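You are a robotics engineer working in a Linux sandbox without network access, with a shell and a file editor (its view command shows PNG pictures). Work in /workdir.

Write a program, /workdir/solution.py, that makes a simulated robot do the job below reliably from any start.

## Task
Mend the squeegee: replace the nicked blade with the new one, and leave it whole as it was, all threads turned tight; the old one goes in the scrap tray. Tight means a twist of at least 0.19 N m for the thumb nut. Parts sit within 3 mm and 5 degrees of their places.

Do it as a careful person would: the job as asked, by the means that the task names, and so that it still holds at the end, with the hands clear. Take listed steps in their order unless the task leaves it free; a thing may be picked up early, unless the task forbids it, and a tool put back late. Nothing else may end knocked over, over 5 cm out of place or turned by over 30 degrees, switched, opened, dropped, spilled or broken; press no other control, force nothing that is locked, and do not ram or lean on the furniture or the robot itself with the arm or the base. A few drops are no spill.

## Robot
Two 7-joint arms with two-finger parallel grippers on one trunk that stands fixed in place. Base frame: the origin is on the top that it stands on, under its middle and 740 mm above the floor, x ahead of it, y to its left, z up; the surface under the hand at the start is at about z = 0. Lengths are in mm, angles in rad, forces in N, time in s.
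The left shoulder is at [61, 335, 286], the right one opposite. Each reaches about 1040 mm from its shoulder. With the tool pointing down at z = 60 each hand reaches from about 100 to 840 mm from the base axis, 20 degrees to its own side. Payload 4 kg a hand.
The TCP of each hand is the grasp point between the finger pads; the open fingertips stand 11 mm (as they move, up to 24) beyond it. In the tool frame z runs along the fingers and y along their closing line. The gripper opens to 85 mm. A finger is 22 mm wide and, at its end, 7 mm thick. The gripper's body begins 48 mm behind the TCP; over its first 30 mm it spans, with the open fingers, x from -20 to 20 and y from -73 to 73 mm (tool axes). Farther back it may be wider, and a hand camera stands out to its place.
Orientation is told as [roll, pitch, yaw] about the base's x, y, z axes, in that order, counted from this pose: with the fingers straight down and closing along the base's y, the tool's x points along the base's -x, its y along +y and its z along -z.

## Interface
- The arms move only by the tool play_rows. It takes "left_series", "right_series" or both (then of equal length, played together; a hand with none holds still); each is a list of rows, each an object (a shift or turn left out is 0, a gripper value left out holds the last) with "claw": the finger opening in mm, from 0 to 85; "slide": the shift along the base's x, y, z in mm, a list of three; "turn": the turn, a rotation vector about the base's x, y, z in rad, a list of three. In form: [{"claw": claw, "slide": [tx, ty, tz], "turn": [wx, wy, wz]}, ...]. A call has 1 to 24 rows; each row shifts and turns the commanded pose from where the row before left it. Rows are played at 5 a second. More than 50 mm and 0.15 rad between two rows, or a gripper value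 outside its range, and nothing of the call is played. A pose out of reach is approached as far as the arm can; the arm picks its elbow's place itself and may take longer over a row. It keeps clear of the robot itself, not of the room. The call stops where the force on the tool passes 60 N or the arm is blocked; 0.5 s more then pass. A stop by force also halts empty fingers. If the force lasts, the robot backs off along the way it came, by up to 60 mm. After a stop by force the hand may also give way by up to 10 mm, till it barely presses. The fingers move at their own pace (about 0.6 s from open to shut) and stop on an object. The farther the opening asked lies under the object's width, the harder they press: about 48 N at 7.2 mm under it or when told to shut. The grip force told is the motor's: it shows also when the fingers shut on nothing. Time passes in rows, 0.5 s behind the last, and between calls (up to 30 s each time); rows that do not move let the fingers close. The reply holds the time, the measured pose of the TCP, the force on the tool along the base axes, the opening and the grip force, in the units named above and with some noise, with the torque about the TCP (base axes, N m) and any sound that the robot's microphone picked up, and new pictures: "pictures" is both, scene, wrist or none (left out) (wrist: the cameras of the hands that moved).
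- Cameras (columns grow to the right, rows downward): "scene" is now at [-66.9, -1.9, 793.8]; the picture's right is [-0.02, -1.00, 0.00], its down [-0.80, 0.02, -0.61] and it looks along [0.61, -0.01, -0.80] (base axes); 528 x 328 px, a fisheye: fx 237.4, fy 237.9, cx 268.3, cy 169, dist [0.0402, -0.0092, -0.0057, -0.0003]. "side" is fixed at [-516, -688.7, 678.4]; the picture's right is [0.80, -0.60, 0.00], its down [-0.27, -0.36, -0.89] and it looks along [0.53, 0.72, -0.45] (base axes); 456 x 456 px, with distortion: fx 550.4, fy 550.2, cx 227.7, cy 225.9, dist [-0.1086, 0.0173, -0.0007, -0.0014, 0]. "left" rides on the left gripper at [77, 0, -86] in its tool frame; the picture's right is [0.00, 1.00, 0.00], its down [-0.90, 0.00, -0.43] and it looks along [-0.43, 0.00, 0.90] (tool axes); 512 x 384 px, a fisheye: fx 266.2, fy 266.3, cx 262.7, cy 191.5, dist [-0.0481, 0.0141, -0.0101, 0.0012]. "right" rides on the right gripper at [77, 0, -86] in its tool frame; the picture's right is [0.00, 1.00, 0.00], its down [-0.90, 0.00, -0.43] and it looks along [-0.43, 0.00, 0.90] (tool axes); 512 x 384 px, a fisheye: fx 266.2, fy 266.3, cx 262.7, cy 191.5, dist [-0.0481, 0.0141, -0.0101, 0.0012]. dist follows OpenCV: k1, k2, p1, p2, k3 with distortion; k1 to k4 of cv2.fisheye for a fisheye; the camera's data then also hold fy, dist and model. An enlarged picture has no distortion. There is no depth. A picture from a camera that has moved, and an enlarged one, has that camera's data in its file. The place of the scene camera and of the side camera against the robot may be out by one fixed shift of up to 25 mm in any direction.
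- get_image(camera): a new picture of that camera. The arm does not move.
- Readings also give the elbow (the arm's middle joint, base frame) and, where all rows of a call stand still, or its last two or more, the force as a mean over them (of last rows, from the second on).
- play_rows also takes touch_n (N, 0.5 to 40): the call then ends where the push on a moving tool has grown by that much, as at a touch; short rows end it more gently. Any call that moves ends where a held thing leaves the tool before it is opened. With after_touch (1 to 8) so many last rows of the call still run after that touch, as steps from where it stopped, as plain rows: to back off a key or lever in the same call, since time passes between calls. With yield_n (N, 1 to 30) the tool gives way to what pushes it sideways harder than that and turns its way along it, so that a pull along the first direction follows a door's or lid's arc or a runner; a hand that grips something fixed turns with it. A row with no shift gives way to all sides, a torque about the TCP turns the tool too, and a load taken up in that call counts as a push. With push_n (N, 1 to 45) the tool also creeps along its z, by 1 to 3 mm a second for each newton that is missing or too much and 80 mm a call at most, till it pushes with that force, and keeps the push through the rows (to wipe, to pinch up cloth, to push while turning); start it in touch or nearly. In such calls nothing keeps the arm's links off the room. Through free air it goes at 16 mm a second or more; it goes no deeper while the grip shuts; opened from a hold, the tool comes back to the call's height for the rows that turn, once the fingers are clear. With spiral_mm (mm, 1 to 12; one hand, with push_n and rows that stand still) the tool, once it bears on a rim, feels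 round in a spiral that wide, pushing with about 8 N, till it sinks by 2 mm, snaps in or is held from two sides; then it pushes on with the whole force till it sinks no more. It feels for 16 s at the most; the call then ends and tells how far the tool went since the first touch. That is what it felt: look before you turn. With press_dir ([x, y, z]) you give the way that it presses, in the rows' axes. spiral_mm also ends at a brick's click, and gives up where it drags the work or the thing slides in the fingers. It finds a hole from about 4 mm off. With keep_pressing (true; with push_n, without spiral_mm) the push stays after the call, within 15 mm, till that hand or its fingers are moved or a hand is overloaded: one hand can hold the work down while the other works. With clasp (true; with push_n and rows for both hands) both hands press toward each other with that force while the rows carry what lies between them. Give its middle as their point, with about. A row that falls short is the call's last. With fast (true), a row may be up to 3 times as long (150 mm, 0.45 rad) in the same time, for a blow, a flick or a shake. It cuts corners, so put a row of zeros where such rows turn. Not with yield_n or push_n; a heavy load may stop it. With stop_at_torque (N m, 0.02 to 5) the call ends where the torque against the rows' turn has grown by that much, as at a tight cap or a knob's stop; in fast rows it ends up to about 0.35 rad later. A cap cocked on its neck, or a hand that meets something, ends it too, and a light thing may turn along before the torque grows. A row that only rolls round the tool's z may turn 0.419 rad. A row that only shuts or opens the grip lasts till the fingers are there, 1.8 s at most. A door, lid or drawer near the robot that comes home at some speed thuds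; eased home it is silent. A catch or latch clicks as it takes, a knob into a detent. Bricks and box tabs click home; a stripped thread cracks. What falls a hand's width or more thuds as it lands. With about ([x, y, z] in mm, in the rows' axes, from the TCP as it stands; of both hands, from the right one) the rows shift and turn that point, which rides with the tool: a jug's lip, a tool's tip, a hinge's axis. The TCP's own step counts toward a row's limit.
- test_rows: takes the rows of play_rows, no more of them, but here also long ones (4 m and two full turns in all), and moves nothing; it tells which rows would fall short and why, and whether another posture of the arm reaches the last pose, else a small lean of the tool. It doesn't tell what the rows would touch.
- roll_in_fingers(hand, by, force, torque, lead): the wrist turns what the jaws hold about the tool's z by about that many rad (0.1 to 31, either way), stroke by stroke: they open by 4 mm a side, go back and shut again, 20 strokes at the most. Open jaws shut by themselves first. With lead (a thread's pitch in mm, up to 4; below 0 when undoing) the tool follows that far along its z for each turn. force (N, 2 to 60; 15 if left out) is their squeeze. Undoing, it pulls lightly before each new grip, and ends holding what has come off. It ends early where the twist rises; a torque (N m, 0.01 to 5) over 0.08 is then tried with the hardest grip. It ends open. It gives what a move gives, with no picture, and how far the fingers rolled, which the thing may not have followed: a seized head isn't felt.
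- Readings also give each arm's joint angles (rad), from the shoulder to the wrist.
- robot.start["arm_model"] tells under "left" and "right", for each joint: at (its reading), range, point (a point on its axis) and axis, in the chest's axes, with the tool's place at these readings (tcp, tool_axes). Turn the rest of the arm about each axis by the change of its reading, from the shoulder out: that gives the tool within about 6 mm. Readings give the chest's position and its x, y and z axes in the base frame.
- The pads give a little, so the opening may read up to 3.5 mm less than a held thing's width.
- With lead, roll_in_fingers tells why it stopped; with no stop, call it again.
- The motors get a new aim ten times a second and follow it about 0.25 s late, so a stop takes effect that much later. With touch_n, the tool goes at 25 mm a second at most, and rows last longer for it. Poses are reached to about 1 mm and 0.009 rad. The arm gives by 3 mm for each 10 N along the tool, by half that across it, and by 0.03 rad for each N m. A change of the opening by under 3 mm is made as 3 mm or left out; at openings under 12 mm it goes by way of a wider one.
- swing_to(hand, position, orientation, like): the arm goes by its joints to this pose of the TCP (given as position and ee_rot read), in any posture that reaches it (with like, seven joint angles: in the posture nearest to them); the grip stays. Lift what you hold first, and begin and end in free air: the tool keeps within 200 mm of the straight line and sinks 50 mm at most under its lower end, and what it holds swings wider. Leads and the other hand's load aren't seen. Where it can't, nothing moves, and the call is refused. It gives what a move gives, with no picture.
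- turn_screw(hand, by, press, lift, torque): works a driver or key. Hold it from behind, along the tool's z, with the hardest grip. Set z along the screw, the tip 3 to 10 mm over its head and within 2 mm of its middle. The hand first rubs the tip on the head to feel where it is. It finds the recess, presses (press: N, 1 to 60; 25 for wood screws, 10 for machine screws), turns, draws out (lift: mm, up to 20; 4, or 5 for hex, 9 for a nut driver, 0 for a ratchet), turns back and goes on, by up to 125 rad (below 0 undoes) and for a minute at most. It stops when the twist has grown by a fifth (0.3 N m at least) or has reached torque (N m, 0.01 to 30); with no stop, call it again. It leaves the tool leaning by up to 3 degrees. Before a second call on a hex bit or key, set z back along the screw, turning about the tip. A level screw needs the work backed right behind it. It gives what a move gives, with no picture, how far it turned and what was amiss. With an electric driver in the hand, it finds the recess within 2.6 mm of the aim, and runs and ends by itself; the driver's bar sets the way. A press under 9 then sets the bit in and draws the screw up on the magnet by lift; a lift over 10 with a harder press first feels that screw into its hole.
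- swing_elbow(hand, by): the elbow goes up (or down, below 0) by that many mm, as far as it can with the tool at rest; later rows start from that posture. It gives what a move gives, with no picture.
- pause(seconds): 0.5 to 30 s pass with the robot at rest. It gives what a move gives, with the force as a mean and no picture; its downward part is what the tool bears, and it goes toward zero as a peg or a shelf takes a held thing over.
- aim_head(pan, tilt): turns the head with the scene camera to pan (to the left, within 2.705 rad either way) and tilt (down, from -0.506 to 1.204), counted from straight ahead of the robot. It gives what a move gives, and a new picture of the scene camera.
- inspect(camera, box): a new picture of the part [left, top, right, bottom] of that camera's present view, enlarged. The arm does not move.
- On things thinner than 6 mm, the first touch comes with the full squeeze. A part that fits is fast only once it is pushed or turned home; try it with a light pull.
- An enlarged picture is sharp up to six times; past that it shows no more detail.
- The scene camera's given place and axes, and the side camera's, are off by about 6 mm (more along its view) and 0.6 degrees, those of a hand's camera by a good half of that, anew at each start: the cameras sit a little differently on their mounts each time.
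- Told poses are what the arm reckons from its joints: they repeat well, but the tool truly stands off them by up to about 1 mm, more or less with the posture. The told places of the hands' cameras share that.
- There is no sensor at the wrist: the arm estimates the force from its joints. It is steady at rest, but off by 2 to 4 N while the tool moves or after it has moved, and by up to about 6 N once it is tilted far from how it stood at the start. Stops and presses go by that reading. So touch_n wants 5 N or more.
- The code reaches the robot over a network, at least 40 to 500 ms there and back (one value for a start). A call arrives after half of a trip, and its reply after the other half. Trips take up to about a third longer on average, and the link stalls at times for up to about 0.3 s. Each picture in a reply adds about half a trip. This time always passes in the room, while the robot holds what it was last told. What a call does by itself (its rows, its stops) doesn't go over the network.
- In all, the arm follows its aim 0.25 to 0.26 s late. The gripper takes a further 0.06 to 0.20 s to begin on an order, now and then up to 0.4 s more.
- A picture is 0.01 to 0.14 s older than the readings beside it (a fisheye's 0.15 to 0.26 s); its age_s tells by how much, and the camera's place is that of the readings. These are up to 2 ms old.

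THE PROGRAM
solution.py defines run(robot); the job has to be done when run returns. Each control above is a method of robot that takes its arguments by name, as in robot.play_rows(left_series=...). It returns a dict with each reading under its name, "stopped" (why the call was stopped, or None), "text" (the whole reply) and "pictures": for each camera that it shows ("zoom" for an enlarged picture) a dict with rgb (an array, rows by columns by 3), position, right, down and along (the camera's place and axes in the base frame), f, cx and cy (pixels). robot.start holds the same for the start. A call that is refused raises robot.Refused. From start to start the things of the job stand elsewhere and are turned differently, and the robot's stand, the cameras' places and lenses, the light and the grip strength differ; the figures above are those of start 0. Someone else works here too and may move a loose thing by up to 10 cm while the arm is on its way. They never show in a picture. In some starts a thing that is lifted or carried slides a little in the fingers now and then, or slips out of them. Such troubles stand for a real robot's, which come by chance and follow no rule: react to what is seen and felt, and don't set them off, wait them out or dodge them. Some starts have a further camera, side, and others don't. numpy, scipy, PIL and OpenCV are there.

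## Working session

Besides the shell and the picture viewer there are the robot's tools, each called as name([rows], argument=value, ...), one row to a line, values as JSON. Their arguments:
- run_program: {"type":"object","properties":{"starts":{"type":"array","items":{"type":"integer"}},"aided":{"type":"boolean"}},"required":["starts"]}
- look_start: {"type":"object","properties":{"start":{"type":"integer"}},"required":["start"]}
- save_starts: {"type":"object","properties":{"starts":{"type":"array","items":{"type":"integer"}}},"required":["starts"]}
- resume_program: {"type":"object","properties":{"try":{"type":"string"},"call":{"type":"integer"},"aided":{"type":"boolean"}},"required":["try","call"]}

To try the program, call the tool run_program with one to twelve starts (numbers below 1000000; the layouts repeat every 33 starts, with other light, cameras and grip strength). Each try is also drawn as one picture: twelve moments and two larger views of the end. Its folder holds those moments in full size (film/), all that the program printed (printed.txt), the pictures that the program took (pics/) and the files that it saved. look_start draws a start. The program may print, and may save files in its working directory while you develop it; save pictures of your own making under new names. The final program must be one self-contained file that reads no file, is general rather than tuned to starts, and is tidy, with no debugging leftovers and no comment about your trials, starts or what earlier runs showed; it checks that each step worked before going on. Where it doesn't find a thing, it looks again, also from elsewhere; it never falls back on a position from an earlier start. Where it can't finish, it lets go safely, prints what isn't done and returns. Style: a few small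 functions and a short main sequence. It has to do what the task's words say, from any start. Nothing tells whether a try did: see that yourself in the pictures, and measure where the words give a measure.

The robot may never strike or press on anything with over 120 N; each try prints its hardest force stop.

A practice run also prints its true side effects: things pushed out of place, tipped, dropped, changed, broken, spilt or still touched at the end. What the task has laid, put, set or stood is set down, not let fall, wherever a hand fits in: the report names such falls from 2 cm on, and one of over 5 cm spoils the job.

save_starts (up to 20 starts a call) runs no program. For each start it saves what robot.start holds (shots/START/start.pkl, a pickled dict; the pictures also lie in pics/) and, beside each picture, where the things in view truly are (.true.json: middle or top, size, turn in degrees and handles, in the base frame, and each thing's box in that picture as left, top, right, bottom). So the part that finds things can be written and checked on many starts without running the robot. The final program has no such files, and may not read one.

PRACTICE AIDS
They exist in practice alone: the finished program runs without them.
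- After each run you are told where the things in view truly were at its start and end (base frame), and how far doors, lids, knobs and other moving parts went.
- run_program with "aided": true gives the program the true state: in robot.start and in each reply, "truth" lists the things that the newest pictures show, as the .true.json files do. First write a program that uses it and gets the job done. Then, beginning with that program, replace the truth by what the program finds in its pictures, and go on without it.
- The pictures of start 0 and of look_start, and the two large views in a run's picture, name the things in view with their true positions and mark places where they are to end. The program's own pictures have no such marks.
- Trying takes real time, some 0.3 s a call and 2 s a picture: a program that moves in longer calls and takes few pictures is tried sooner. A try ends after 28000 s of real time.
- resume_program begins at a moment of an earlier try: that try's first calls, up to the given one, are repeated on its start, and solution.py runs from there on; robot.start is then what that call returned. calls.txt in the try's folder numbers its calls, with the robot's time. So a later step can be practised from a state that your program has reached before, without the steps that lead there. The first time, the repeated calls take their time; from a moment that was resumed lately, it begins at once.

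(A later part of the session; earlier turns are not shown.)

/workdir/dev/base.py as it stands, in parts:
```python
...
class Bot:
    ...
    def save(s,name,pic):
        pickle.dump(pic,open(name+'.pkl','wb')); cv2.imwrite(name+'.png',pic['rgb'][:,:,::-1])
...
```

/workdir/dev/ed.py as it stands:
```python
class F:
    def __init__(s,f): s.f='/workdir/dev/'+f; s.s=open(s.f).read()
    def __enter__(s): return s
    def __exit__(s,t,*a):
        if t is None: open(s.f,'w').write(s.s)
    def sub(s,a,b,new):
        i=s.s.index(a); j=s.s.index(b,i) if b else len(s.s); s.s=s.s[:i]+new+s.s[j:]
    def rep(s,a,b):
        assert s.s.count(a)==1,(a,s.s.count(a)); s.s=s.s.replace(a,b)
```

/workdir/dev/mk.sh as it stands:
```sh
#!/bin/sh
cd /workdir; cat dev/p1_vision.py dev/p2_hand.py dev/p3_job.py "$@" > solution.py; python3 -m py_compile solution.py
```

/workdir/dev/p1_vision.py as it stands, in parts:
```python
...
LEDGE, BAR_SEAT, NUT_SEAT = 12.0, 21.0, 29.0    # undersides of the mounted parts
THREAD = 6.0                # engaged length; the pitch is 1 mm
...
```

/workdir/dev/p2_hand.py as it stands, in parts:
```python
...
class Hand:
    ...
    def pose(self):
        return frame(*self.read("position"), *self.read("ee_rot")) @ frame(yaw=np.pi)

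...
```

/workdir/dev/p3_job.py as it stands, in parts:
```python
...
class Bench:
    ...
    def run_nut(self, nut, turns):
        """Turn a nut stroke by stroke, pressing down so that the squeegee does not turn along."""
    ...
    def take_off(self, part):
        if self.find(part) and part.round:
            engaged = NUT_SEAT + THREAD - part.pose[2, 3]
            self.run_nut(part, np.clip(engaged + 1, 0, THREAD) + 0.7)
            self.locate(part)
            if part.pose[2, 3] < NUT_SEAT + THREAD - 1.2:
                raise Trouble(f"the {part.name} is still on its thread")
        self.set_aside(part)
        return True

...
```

run_program(starts=[31,380,381,383,384,386,388,389,391,392,393,394])

```text
start 31: the program ran to its end; ended at 1404 s after 564 calls; force stops 0; side effects: none; picture: runs/071_start31/film.png
truly, at the start (base frame, mm): squeegee handle middle [156.0, 56.0, 18.0], turned -103.0 degrees; new blade middle [281.0, 394.0, 17.0], turned -66.0 degrees; clamp bar middle [124.0, 64.0, 25.0], turned -103.0 degrees; thumb nut middle [138.0, 124.0, 36.0], turned -103.0 degrees; thumb nut middle [110.0, 3.0, 36.0], turned -103.0 degrees; nicked blade middle [111.0, 67.0, 16.0], turned -103.0 degrees; scrap top [273.0, -231.0, 4.0], turned -102.0 degrees; leaflet middle [521.0, -16.0, 133.0], turned -93.0 degrees; blade rest middle [281.0, 394.0, 6.0], turned -66.0 degrees; scrap tray middle [273.0, -231.0, 15.0], turned -102.0 degrees
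truly, at the end (base frame, mm): squeegee handle middle [156.0, 58.0, 18.0], turned -104.0 degrees; new blade middle [111.0, 70.0, 16.0], turned -104.0 degrees; clamp bar middle [124.0, 67.0, 25.0], turned -104.0 degrees; thumb nut middle [139.0, 126.0, 36.0], turned 107.0 degrees; thumb nut middle [109.0, 6.0, 36.0], turned 117.0 degrees; nicked blade middle [275.0, -232.0, 9.0], turned -102.0 degrees; scrap top [273.0, -231.0, 4.0], turned -102.0 degrees; cloud piece middle [294.0, -833.0, 12.0], turned -78.0 degrees; headland piece middle [182.0, -825.0, 12.0], turned -73.0 degrees; relief ink tin middle [570.0, -662.0, 35.0], turned -84.0 degrees; sky piece middle [280.0, -954.0, 12.0], turned -99.0 degrees; relief ink tin middle [590.0, -782.0, 28.0], turned -67.0 degrees; hull piece middle [170.0, -962.0, 12.0], turned -104.0 degrees
The first nut resists with 0.31 N m.
The second nut resists with 0.26 N m.

start 380: the program ran to its end; ended at 1526 s after 649 calls; force stops 0; side effects: none; picture: runs/071_start380/film.png
truly, at the start (base frame, mm): squeegee handle middle [327.0, -128.0, 18.0], turned -138.0 degrees; new blade middle [147.0, 161.0, 17.0], turned -87.0 degrees; clamp bar middle [305.0, -103.0, 25.0], turned -138.0 degrees; thumb nut middle [351.0, -62.0, 36.0], turned -138.0 degrees; thumb nut middle [258.0, -145.0, 36.0], turned -138.0 degrees; nicked blade middle [296.0, -94.0, 16.0], turned -138.0 degrees; scrap top [345.0, -411.0, 4.0], turned -100.0 degrees; leaflet middle [580.0, -83.0, 133.0], turned -89.0 degrees; scrap tray middle [345.0, -411.0, 15.0], turned -100.0 degrees; screen ink pot middle [620.0, -588.0, 65.0], turned -102.0 degrees
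truly, at the end (base frame, mm): squeegee handle middle [331.0, -130.0, 18.0], turned -139.0 degrees; new blade middle [300.0, -96.0, 16.0], turned -138.0 degrees; clamp bar middle [309.0, -105.0, 25.0], turned -139.0 degrees; thumb nut middle [355.0, -65.0, 36.0], turned 81.0 degrees; thumb nut middle [262.0, -147.0, 36.0], turned 69.0 degrees; nicked blade middle [345.0, -412.0, 9.0], turned -100.0 degrees; scrap top [345.0, -411.0, 4.0], turned -100.0 degrees; cloud piece middle [344.0, -983.0, 12.0], turned -78.0 degrees; relief ink tin middle [620.0, -812.0, 35.0], turned -84.0 degrees; screen ink pot middle [620.0, -588.0, 65.0], turned -102.0 degrees; headland piece middle [233.0, -975.0, 12.0], turned -73.0 degrees
Setback: the clamp bar is not in the fingers.
The first nut resists with 0.30 N m.
The second nut resists with 0.29 N m.

start 381: the program ran to its end; ended at 1492 s after 590 calls; force stops 0; side effects: none; picture: runs/071_start381/film.png
truly, at the start (base frame, mm): squeegee handle middle [380.0, 36.0, 18.0], turned -98.0 degrees; new blade middle [385.0, 289.0, 17.0], turned -89.0 degrees; clamp bar middle [348.0, 41.0, 25.0], turned -99.0 degrees; thumb nut middle [357.0, 102.0, 36.0], turned -98.0 degrees; thumb nut middle [339.0, -20.0, 36.0], turned -98.0 degrees; nicked blade middle [335.0, 43.0, 16.0], turned -98.0 degrees; scrap top [274.0, -258.0, 4.0], turned -95.0 degrees; leaflet middle [579.0, -10.0, 133.0], turned -89.0 degrees; blade rest middle [385.0, 289.0, 6.0], turned -89.0 degrees; scrap tray middle [274.0, -258.0, 15.0], turned -95.0 degrees
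truly, at the end (base frame, mm): squeegee handle middle [382.0, 36.0, 18.0], turned -99.0 degrees; new blade middle [336.0, 43.0, 16.0], turned -99.0 degrees; clamp bar middle [350.0, 42.0, 25.0], turned -99.0 degrees; thumb nut middle [360.0, 103.0, 36.0], turned 101.0 degrees; thumb nut middle [339.0, -20.0, 36.0], turned 112.0 degrees; nicked blade middle [275.0, -259.0, 9.0], turned -95.0 degrees; scrap top [274.0, -258.0, 4.0], turned -95.0 degrees; cloud piece middle [344.0, -883.0, 12.0], turned -78.0 degrees; headland piece middle [232.0, -875.0, 12.0], turned -73.0 degrees; relief ink tin middle [620.0, -712.0, 35.0], turned -84.0 degrees; sky piece middle [329.0, -1004.0, 12.0], turned -99.0 degrees; hull piece middle [219.0, -1012.0, 12.0], turned -104.0 degrees; relief ink tin middle [640.0, -832.0, 28.0], turned -67.0 degrees
The first nut resists with 0.33 N m.
The second nut resists with 0.34 N m.

start 383: the program ran to its end; ended at 1508 s after 591 calls; force stops 0; side effects: none; picture: runs/071_start383/film.png
truly, at the start (base frame, mm): squeegee handle middle [219.0, -26.0, 18.0], turned -92.0 degrees; new blade middle [164.0, 259.0, 17.0], turned -82.0 degrees; clamp bar middle [186.0, -25.0, 25.0], turned -92.0 degrees; thumb nut middle [189.0, 37.0, 36.0], turned -92.0 degrees; thumb nut middle [184.0, -87.0, 36.0], turned -92.0 degrees; nicked blade middle [173.0, -25.0, 16.0], turned -92.0 degrees; scrap top [324.0, -377.0, 4.0], turned -101.0 degrees; leaflet middle [480.0, 21.0, 133.0], turned -85.0 degrees; scrap tray middle [324.0, -377.0, 15.0], turned -101.0 degrees; screen ink pot middle [620.0, -538.0, 65.0], turned -102.0 degrees; blade rest middle [164.0, 259.0, 6.0], turned -82.0 degrees
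truly, at the end (base frame, mm): squeegee handle middle [224.0, -29.0, 18.0], turned -91.0 degrees; new blade middle [178.0, -28.0, 16.0], turned -91.0 degrees; clamp bar middle [192.0, -28.0, 25.0], turned -91.0 degrees; thumb nut middle [192.0, 33.0, 36.0], turned 132.0 degrees; thumb nut middle [190.0, -91.0, 36.0], turned 127.0 degrees; nicked blade middle [325.0, -377.0, 9.0], turned -101.0 degrees; scrap top [324.0, -377.0, 4.0], turned -101.0 degrees; cloud piece middle [344.0, -933.0, 12.0], turned -78.0 degrees; headland piece middle [233.0, -925.0, 12.0], turned -73.0 degrees; relief ink tin middle [620.0, -762.0, 35.0], turned -84.0 degrees; screen ink pot middle [620.0, -538.0, 65.0], turned -102.0 degrees
The first nut resists with 0.28 N m.
The second nut resists with 0.33 N m.

start 384: the program ran to its end; ended at 1700 s after 617 calls; force stops 0; side effects: none; picture: runs/071_start384/film.png
truly, at the start (base frame, mm): squeegee handle middle [262.0, 74.0, 18.0], turned -47.0 degrees; new blade middle [293.0, 331.0, 17.0], turned -105.0 degrees; clamp bar middle [238.0, 51.0, 25.0], turned -47.0 degrees; thumb nut middle [195.0, 96.0, 36.0], turned -47.0 degrees; thumb nut middle [280.0, 6.0, 36.0], turned -47.0 degrees; nicked blade middle [228.0, 42.0, 16.0], turned -47.0 degrees; scrap top [325.0, -298.0, 4.0], turned -97.0 degrees; leaflet middle [512.0, 8.0, 133.0], turned -90.0 degrees; blade rest middle [293.0, 331.0, 6.0], turned -105.0 degrees; scrap tray middle [325.0, -298.0, 15.0], turned -97.0 degrees
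truly, at the end (base frame, mm): squeegee handle middle [262.0, 74.0, 18.0], turned -46.0 degrees; new blade middle [229.0, 42.0, 16.0], turned -46.0 degrees; clamp bar middle [238.0, 51.0, 25.0], turned -45.0 degrees; thumb nut middle [195.0, 96.0, 36.0], turned 156.0 degrees; thumb nut middle [282.0, 7.0, 36.0], turned 176.0 degrees; nicked blade middle [326.0, -300.0, 9.0], turned -97.0 degrees; scrap top [325.0, -298.0, 4.0], turned -97.0 degrees; cloud piece middle [294.0, -833.0, 12.0], turned -78.0 degrees; headland piece middle [182.0, -825.0, 12.0], turned -73.0 degrees; relief ink tin middle [570.0, -662.0, 35.0], turned -84.0 degrees; sky piece middle [279.0, -954.0, 12.0], turned -99.0 degrees; relief ink tin middle [590.0, -782.0, 28.0], turned -67.0 degrees; hull piece middle [169.0, -962.0, 12.0], turned -104.0 degrees
The first nut resists with 0.31 N m.
The second nut resists with 0.39 N m.

start 386: the program ran to its end; ended at 1816 s after 677 calls; force stops 0; side effects: none; picture: runs/071_start386/film.png
truly, at the start (base frame, mm): squeegee handle middle [349.0, 26.0, 18.0], turned -61.0 degrees; new blade middle [309.0, 327.0, 17.0], turned -57.0 degrees; clamp bar middle [320.0, 9.0, 25.0], turned -61.0 degrees; thumb nut middle [289.0, 63.0, 36.0], turned -61.0 degrees; thumb nut middle [350.0, -45.0, 36.0], turned -61.0 degrees; nicked blade middle [308.0, 3.0, 16.0], turned -61.0 degrees; scrap top [303.0, -344.0, 4.0], turned -90.0 degrees; leaflet middle [571.0, -6.0, 133.0], turned -88.0 degrees; blade rest middle [309.0, 327.0, 6.0], turned -57.0 degrees; scrap tray middle [303.0, -344.0, 15.0], turned -90.0 degrees; screen ink pot middle [620.0, -488.0, 65.0], turned -102.0 degrees
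truly, at the end (base frame, mm): squeegee handle middle [351.0, 25.0, 18.0], turned -61.0 degrees; new blade middle [311.0, 4.0, 16.0], turned -61.0 degrees; clamp bar middle [322.0, 10.0, 25.0], turned -61.0 degrees; thumb nut middle [292.0, 64.0, 36.0], turned 144.0 degrees; thumb nut middle [352.0, -45.0, 36.0], turned 134.0 degrees; nicked blade middle [305.0, -344.0, 9.0], turned -90.0 degrees; scrap top [303.0, -344.0, 4.0], turned -90.0 degrees; cloud piece middle [344.0, -883.0, 12.0], turned -78.0 degrees; headland piece middle [232.0, -875.0, 12.0], turned -73.0 degrees; relief ink tin middle [620.0, -712.0, 35.0], turned -84.0 degrees; sky piece middle [330.0, -1004.0, 12.0], turned -99.0 degrees; hull piece middle [220.0, -1012.0, 12.0], turned -104.0 degrees; relief ink tin middle [640.0, -832.0, 28.0], turned -67.0 degrees
The first nut resists with 0.30 N m.
The second nut resists with 0.24 N m.

start 388: the program ran to its end; ended at 1587 s after 567 calls; force stops 0; side effects: none; picture: runs/071_start388/film.png
truly, at the start (base frame, mm): squeegee handle middle [345.0, -98.0, 18.0], turned -134.0 degrees; new blade middle [132.0, 96.0, 17.0], turned -70.0 degrees; clamp bar middle [321.0, -74.0, 25.0], turned -134.0 degrees; thumb nut middle [365.0, -30.0, 36.0], turned -134.0 degrees; thumb nut middle [278.0, -119.0, 36.0], turned -134.0 degrees; nicked blade middle [312.0, -65.0, 16.0], turned -134.0 degrees; scrap top [283.0, -381.0, 4.0], turned -98.0 degrees; scrap tray middle [283.0, -381.0, 15.0], turned -98.0 degrees; leaflet middle [590.0, -21.0, 133.0], turned -87.0 degrees; screen ink pot middle [620.0, -588.0, 65.0], turned -102.0 degrees
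truly, at the end (base frame, mm): squeegee handle middle [349.0, -96.0, 18.0], turned -135.0 degrees; new blade middle [316.0, -64.0, 16.0], turned -135.0 degrees; clamp bar middle [326.0, -73.0, 25.0], turned -135.0 degrees; thumb nut middle [369.0, -29.0, 36.0], turned -64.0 degrees; thumb nut middle [281.0, -117.0, 36.0], turned 49.0 degrees; nicked blade middle [283.0, -384.0, 9.0], turned -98.0 degrees; scrap top [283.0, -381.0, 4.0], turned -98.0 degrees; cloud piece middle [344.0, -983.0, 12.0], turned -78.0 degrees; relief ink tin middle [620.0, -812.0, 35.0], turned -84.0 degrees; screen ink pot middle [620.0, -588.0, 65.0], turned -102.0 degrees; headland piece middle [233.0, -975.0, 12.0], turned -73.0 degrees
The first nut resists with 0.27 N m.
The second nut resists with 0.38 N m.

start 389: the program ran to its end; ended at 1510 s after 606 calls; force stops 0; side effects: none; picture: runs/071_start389/film.png
truly, at the start (base frame, mm): squeegee handle middle [308.0, 31.0, 18.0], turned -14.0 degrees; new blade middle [340.0, 309.0, 17.0], turned -77.0 degrees; clamp bar middle [300.0, -1.0, 25.0], turned -14.0 degrees; thumb nut middle [240.0, 14.0, 36.0], turned -14.0 degrees; thumb nut middle [360.0, -16.0, 36.0], turned -14.0 degrees; nicked blade middle [297.0, -14.0, 16.0], turned -14.0 degrees; scrap top [249.0, -315.0, 4.0], turned -117.0 degrees; leaflet middle [540.0, 9.0, 133.0], turned -90.0 degrees; scrap tray middle [249.0, -315.0, 15.0], turned -117.0 degrees; blade rest middle [340.0, 309.0, 6.0], turned -77.0 degrees; screen ink pot middle [620.0, -488.0, 65.0], turned -102.0 degrees
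truly, at the end (base frame, mm): squeegee handle middle [310.0, 32.0, 18.0], turned -13.0 degrees; new blade middle [299.0, -13.0, 16.0], turned -13.0 degrees; clamp bar middle [302.0, 0.0, 25.0], turned -13.0 degrees; thumb nut middle [242.0, 14.0, 36.0], turned -172.0 degrees; thumb nut middle [363.0, -14.0, 36.0], turned -140.0 degrees; nicked blade middle [250.0, -315.0, 9.0], turned -117.0 degrees; scrap top [249.0, -315.0, 4.0], turned -117.0 degrees; cloud piece middle [344.0, -883.0, 12.0], turned -78.0 degrees; headland piece middle [232.0, -875.0, 12.0], turned -73.0 degrees; relief ink tin middle [620.0, -712.0, 35.0], turned -84.0 degrees; sky piece middle [330.0, -1004.0, 12.0], turned -99.0 degrees; hull piece middle [220.0, -1012.0, 12.0], turned -104.0 degrees; relief ink tin middle [640.0, -832.0, 28.0], turned -67.0 degrees
The first nut resists with 0.28 N m.
The second nut resists with 0.28 N m.

start 391: the program ran to its end; ended at 1570 s after 670 calls; force stops 0; side effects: none; picture: runs/071_start391/film.png
truly, at the start (base frame, mm): squeegee handle middle [244.0, 169.0, 18.0], turned -24.0 degrees; new blade middle [302.0, 417.0, 17.0], turned -64.0 degrees; clamp bar middle [230.0, 138.0, 25.0], turned -24.0 degrees; thumb nut middle [174.0, 164.0, 36.0], turned -24.0 degrees; thumb nut middle [287.0, 113.0, 36.0], turned -24.0 degrees; nicked blade middle [225.0, 127.0, 16.0], turned -24.0 degrees; scrap top [232.0, -89.0, 4.0], turned -167.0 degrees; leaflet middle [531.0, 101.0, 133.0], turned -78.0 degrees; blade rest middle [302.0, 417.0, 6.0], turned -64.0 degrees; scrap tray middle [232.0, -89.0, 15.0], turned -167.0 degrees
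truly, at the end (base frame, mm): squeegee handle middle [247.0, 174.0, 18.0], turned -23.0 degrees; new blade middle [229.0, 131.0, 16.0], turned -23.0 degrees; clamp bar middle [234.0, 144.0, 25.0], turned -23.0 degrees; thumb nut middle [177.0, 168.0, 36.0], turned 177.0 degrees; thumb nut middle [291.0, 119.0, 36.0], turned -163.0 degrees; nicked blade middle [232.0, -88.0, 9.0], turned 13.0 degrees; scrap top [232.0, -89.0, 4.0], turned -167.0 degrees; cloud piece middle [344.0, -783.0, 12.0], turned -78.0 degrees; headland piece middle [232.0, -775.0, 12.0], turned -73.0 degrees; sky piece middle [329.0, -904.0, 12.0], turned -99.0 degrees; hull piece middle [219.0, -912.0, 12.0], turned -104.0 degrees; relief ink tin middle [640.0, -732.0, 28.0], turned -67.0 degrees; relief ink tin middle [620.0, -612.0, 35.0], turned -84.0 degrees
The first nut resists with 0.33 N m.
The second nut resists with 0.37 N m.

start 392: the program ran to its end; ended at 1538 s after 616 calls; force stops 0; side effects: none; picture: runs/071_start392/film.png
truly, at the start (base frame, mm): squeegee handle middle [293.0, 13.0, 18.0], turned -99.0 degrees; new blade middle [241.0, 278.0, 17.0], turned -91.0 degrees; clamp bar middle [261.0, 18.0, 25.0], turned -99.0 degrees; thumb nut middle [271.0, 79.0, 36.0], turned -99.0 degrees; thumb nut middle [251.0, -43.0, 36.0], turned -99.0 degrees; nicked blade middle [248.0, 20.0, 16.0], turned -99.0 degrees; scrap top [255.0, -332.0, 4.0], turned -76.0 degrees; leaflet middle [522.0, 15.0, 133.0], turned -100.0 degrees; blade rest middle [241.0, 278.0, 6.0], turned -91.0 degrees; screen ink pot middle [620.0, -488.0, 65.0], turned -102.0 degrees; scrap tray middle [255.0, -332.0, 15.0], turned -76.0 degrees
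truly, at the end (base frame, mm): squeegee handle middle [296.0, 14.0, 18.0], turned -100.0 degrees; new blade middle [249.0, 22.0, 16.0], turned -100.0 degrees; clamp bar middle [263.0, 20.0, 25.0], turned -100.0 degrees; thumb nut middle [274.0, 81.0, 36.0], turned -56.0 degrees; thumb nut middle [252.0, -41.0, 36.0], turned 100.0 degrees; nicked blade middle [256.0, -331.0, 9.0], turned -76.0 degrees; scrap top [255.0, -332.0, 4.0], turned -76.0 degrees; cloud piece middle [344.0, -883.0, 12.0], turned -78.0 degrees; headland piece middle [232.0, -875.0, 12.0], turned -73.0 degrees; relief ink tin middle [620.0, -712.0, 35.0], turned -84.0 degrees; sky piece middle [330.0, -1004.0, 12.0], turned -99.0 degrees; hull piece middle [220.0, -1012.0, 12.0], turned -104.0 degrees; relief ink tin middle [640.0, -832.0, 28.0], turned -67.0 degrees
The first nut resists with 0.29 N m.
The second nut resists with 0.29 N m.

start 393: the program ran to its end; ended at 1763 s after 713 calls; force stops 0; side effects: none; picture: runs/071_start393/film.png
truly, at the start (base frame, mm): squeegee handle middle [323.0, 52.0, 18.0], turned -147.0 degrees; new blade middle [164.0, 321.0, 17.0], turned -92.0 degrees; clamp bar middle [305.0, 80.0, 25.0], turned -147.0 degrees; thumb nut middle [357.0, 114.0, 36.0], turned -147.0 degrees; thumb nut middle [253.0, 46.0, 36.0], turned -147.0 degrees; nicked blade middle [298.0, 91.0, 16.0], turned -147.0 degrees; scrap top [345.0, -233.0, 4.0], turned -114.0 degrees; scrap tray middle [345.0, -233.0, 15.0], turned -114.0 degrees; leaflet middle [593.0, 76.0, 133.0], turned -92.0 degrees; screen ink pot middle [620.0, -388.0, 65.0], turned -102.0 degrees; blade rest middle [164.0, 321.0, 6.0], turned -92.0 degrees
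truly, at the end (base frame, mm): squeegee handle middle [326.0, 51.0, 18.0], turned -148.0 degrees; new blade middle [302.0, 91.0, 16.0], turned -149.0 degrees; clamp bar middle [309.0, 80.0, 25.0], turned 31.0 degrees; thumb nut middle [361.0, 112.0, 36.0], turned 67.0 degrees; thumb nut middle [256.0, 46.0, 36.0], turned 67.0 degrees; nicked blade middle [346.0, -233.0, 9.0], turned -114.0 degrees; scrap top [345.0, -233.0, 4.0], turned -114.0 degrees; cloud piece middle [344.0, -783.0, 12.0], turned -78.0 degrees; headland piece middle [232.0, -775.0, 12.0], turned -73.0 degrees; sky piece middle [330.0, -904.0, 12.0], turned -99.0 degrees; hull piece middle [220.0, -912.0, 12.0], turned -104.0 degrees; relief ink tin middle [640.0, -732.0, 28.0], turned -67.0 degrees; relief ink tin middle [620.0, -612.0, 35.0], turned -84.0 degrees
Setback: the clamp bar is not in the fingers.
Setback: the new blade is not in the fingers.
Setback: the clamp bar is not in the fingers.
The first nut resists with 0.33 N m.
The second nut resists with 0.37 N m.

start 394: the program ran to its end; ended at 1565 s after 656 calls; force stops 0; side effects: none; picture: runs/071_start394/film.png
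truly, at the start (base frame, mm): squeegee handle middle [156.0, 56.0, 18.0], turned -103.0 degrees; new blade middle [281.0, 394.0, 17.0], turned -66.0 degrees; clamp bar middle [124.0, 64.0, 25.0], turned -103.0 degrees; thumb nut middle [138.0, 124.0, 36.0], turned -103.0 degrees; thumb nut middle [110.0, 3.0, 36.0], turned -103.0 degrees; nicked blade middle [111.0, 67.0, 16.0], turned -103.0 degrees; scrap top [273.0, -232.0, 4.0], turned -102.0 degrees; leaflet middle [521.0, -16.0, 133.0], turned -93.0 degrees; blade rest middle [281.0, 394.0, 6.0], turned -66.0 degrees; scrap tray middle [273.0, -232.0, 15.0], turned -102.0 degrees
truly, at the end (base frame, mm): squeegee handle middle [157.0, 59.0, 18.0], turned -103.0 degrees; new blade middle [112.0, 69.0, 16.0], turned -103.0 degrees; clamp bar middle [124.0, 67.0, 25.0], turned -104.0 degrees; thumb nut middle [139.0, 127.0, 36.0], turned 94.0 degrees; thumb nut middle [110.0, 6.0, 36.0], turned 118.0 degrees; nicked blade middle [272.0, -232.0, 9.0], turned -102.0 degrees; scrap top [273.0, -232.0, 4.0], turned -102.0 degrees; cloud piece middle [294.0, -833.0, 12.0], turned -78.0 degrees; headland piece middle [182.0, -825.0, 12.0], turned -73.0 degrees; relief ink tin middle [570.0, -662.0, 35.0], turned -84.0 degrees; sky piece middle [279.0, -954.0, 12.0], turned -99.0 degrees; relief ink tin middle [590.0, -782.0, 28.0], turned -67.0 degrees; hull piece middle [169.0, -962.0, 12.0], turned -104.0 degrees
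Setback: the new blade is not where it should be.
The first nut resists with 0.26 N m.
The second nut resists with 0.27 N m.
```

```bash
cd /workdir; for p in 1_vision 2_hand 3_job; do cp dev/p$p.py dev/bak/p${p%%_*}_071.py; done; cp solution.py dev/bak/solution_071.py; cd runs; cat ../dev/sheet.py; for s in 388 392; do ls 071_start$s/pics/*.png | tail -8 | xargs -n1 basename | tr '\n' ' '; echo; done
```

```text
import glob,json,sys,numpy as np
from PIL import Image,ImageDraw
d,a,b,out=sys.argv[1],int(sys.argv[2]),int(sys.argv[3]),sys.argv[4]
calls=[l.split() for l in open(d+'/calls.txt')]
ic=[(c[0],c[1]) for c in calls if c[3] in('get_image','aim_head')]
fs=sorted((f for f in glob.glob(d+'/pics/*.png')),key=lambda f:int(f.split('/')[-1].split('_')[0]))
fs=[f for f in fs if not f.split('/')[-1].startswith('000')]
S=[(f,c) for f,c in zip(fs,ic) if a<=float(c[1])<=b][:30]
W=Image.new('RGB',(5*288,(len(S)+4)//5*216))
for i,(f,c) in enumerate(S):
    im=Image.open(f).resize((288,216),3); ImageDraw.Draw(im).text((2,2),'%s %s %s'%(*c,f.split('/')[-1][:-4]),fill='red'); W.paste(im,(i%5*288,i//5*216))
W.save(out)
544_right.png 552_right.png 558_right.png 561_right.png 613_right.png 616_right.png 620_right.png 623_right.png 
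588_right.png 592_right.png 598_right.png 601_right.png 661_right.png 664_right.png 667_right.png 670_right.png 
```

```bash
cd /workdir/runs; python3 - <<'E'
from PIL import Image
fs=['071_start388/pics/613_right.png','071_start388/pics/616_right.png','071_start392/pics/661_right.png','071_start392/pics/664_right.png']
W=Image.new('RGB',(1400,1000))
for i,f in enumerate(fs):
    W.paste(Image.open(f).crop((100,30,422,260)).resize((700,500),3),(i%2*700,i//2*500))
W.save('/tmp/a.png')
E
```

```text
(no output)
```

View /tmp/a.png

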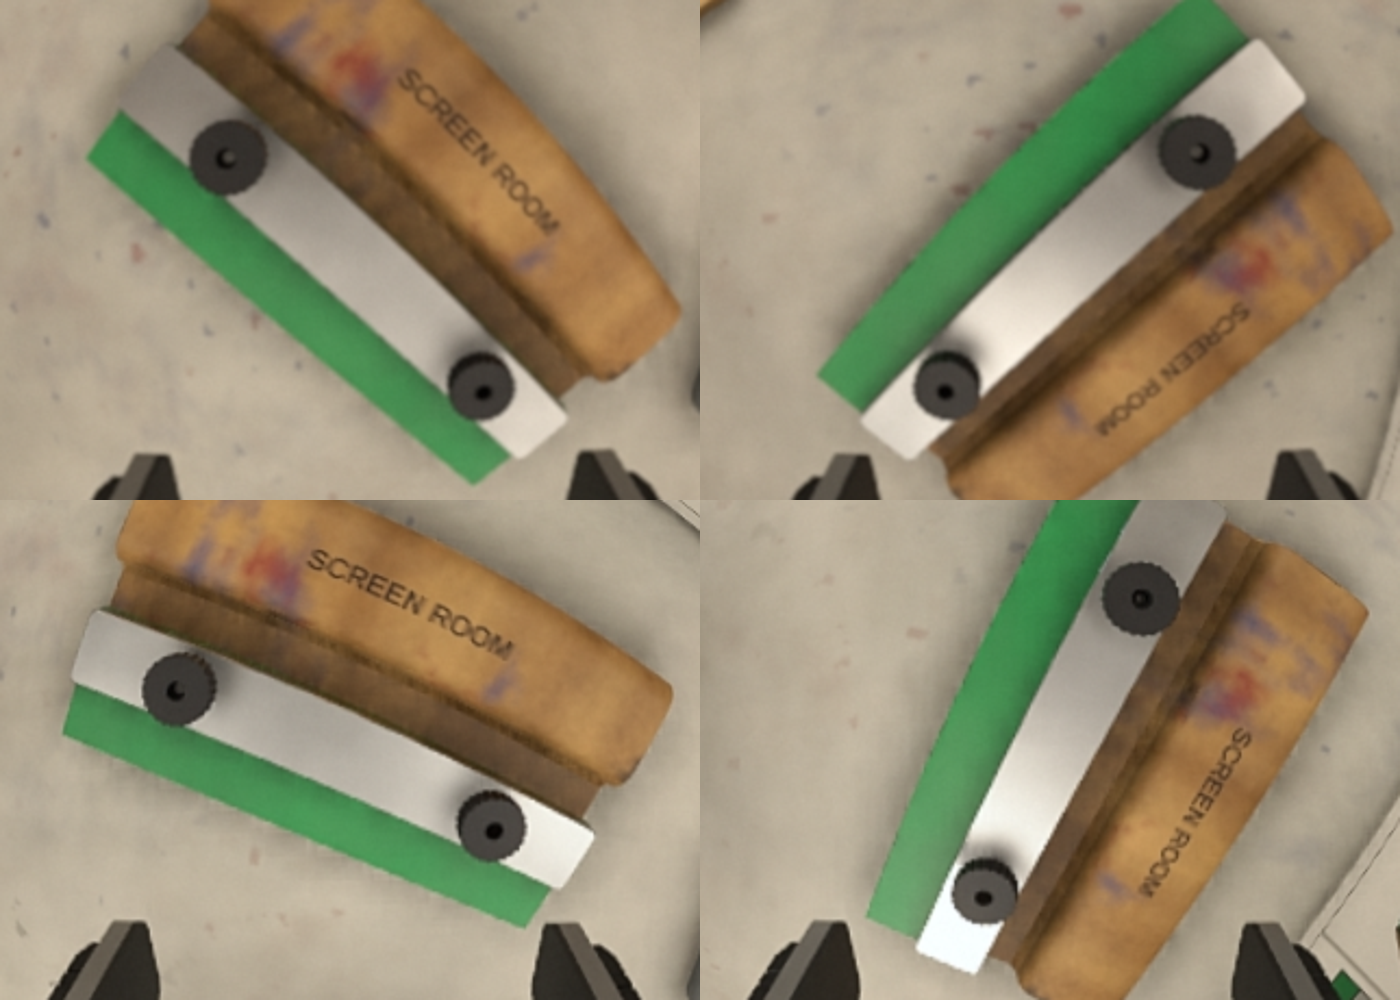

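```bash
cd /workdir/runs; tail -n 70 071_start392/calls.txt | head -12 | cut -c1-150; python3 - <<'E'
import glob,re
for d in sorted(glob.glob('071_*')):
    L=[l for l in open(d+'/calls.txt')]
    s=''
    for l in L:
        if 'stop_at_torque' in l: s+='R'
        elif 'push_n' in l: s+='t'
        elif 'get_image' in l: s+='.'
        elif 'aim_head' in l: s+='H'
    print(d,re.sub(r'(.)\1{2,}',lambda m:'%s%d '%(m[1],len(m[0])),s))
E
```

```text
547 1306.5 s play_rows
548 1307.8 s play_rows
549 1322.5 s play_rows
550 1337.8 s play_rows
551 1353.1 s play_rows
552 1368.8 s play_rows
553 1384.5 s play_rows
554 1399.8 s play_rows
555 1400.7 s play_rows
556 1416.0 s play_rows
557 1432.6 s play_rows
558 1434.3 s play_rows
071_start31 H.95 
071_start380 H.107 
071_start381 H.94 
071_start383 H.95 
071_start384 H.96 
071_start386 H.95 
071_start388 H.94 
071_start389 H.94 
071_start391 H.96 
071_start392 H.97 
071_start393 H.117 
071_start394 H.16 H.88 
```

```bash
cd /workdir/runs; python3 - <<'E'
import glob,re
for d in sorted(glob.glob('071_*')):
    L=[l.split() for l in open(d+'/calls.txt')]
    s='';t0=0
    for l in L:
        dt=float(l[1])-t0; t0=float(l[1])
        if l[3]=='play_rows': s+='R' if dt>11 else 'p'
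        elif l[3]=='get_image': s+='.'
        elif l[3]=='test_rows': s+='T'
    s=re.sub(r'T+','T',s)
    print(d,[(a.count('R'),(len(b)-5)//3) for a,b in re.findall(r'T([pR]*R[pR]*)T(p+)',s)],[a.count('R') for a in re.findall(r'T([pR]*R[pR]*)\.',s)])
E
```

```text
071_start31 [(8, 9), (8, 8)] [10, 10]
071_start380 [(8, 15), (8, 12)] [10, 10]
071_start381 [(8, 14), (8, 9)] [10, 10]
071_start383 [(8, 17), (8, 9)] [10, 10]
071_start384 [(8, 16), (8, 11)] [10, 10]
071_start386 [(7, 23), (7, 23)] [10, 10]
071_start388 [(8, 9), (8, 9)] [10, 10]
071_start389 [(8, 13), (8, 16)] [10, 10]
071_start391 [(8, 19), (7, 29)] [10, 10]
071_start392 [(8, 15), (8, 11)] [10, 9]
071_start393 [(8, 9), (8, 9)] [10, 10]
071_start394 [(8, 14), (8, 10)] [10, 10]
```

```bash
cd /workdir/dev; python3 - <<'E'
from ed import F
with F('p3_job.py') as f:
    f.rep('''            engaged = NUT_SEAT + THREAD - part.pose[2, 3]
            self.run_nut(part, np.clip(engaged + 1, 0, THREAD) + 0.7)
''','''            undone = part.pose[2, 3] - NUT_SEAT - 1 if self.setbacks else 0
            self.run_nut(part, THREAD - np.clip(undone, 0, THREAD) + 0.7)
''')
E
cd ..; dev/mk.sh
```

```text
(no output)
```

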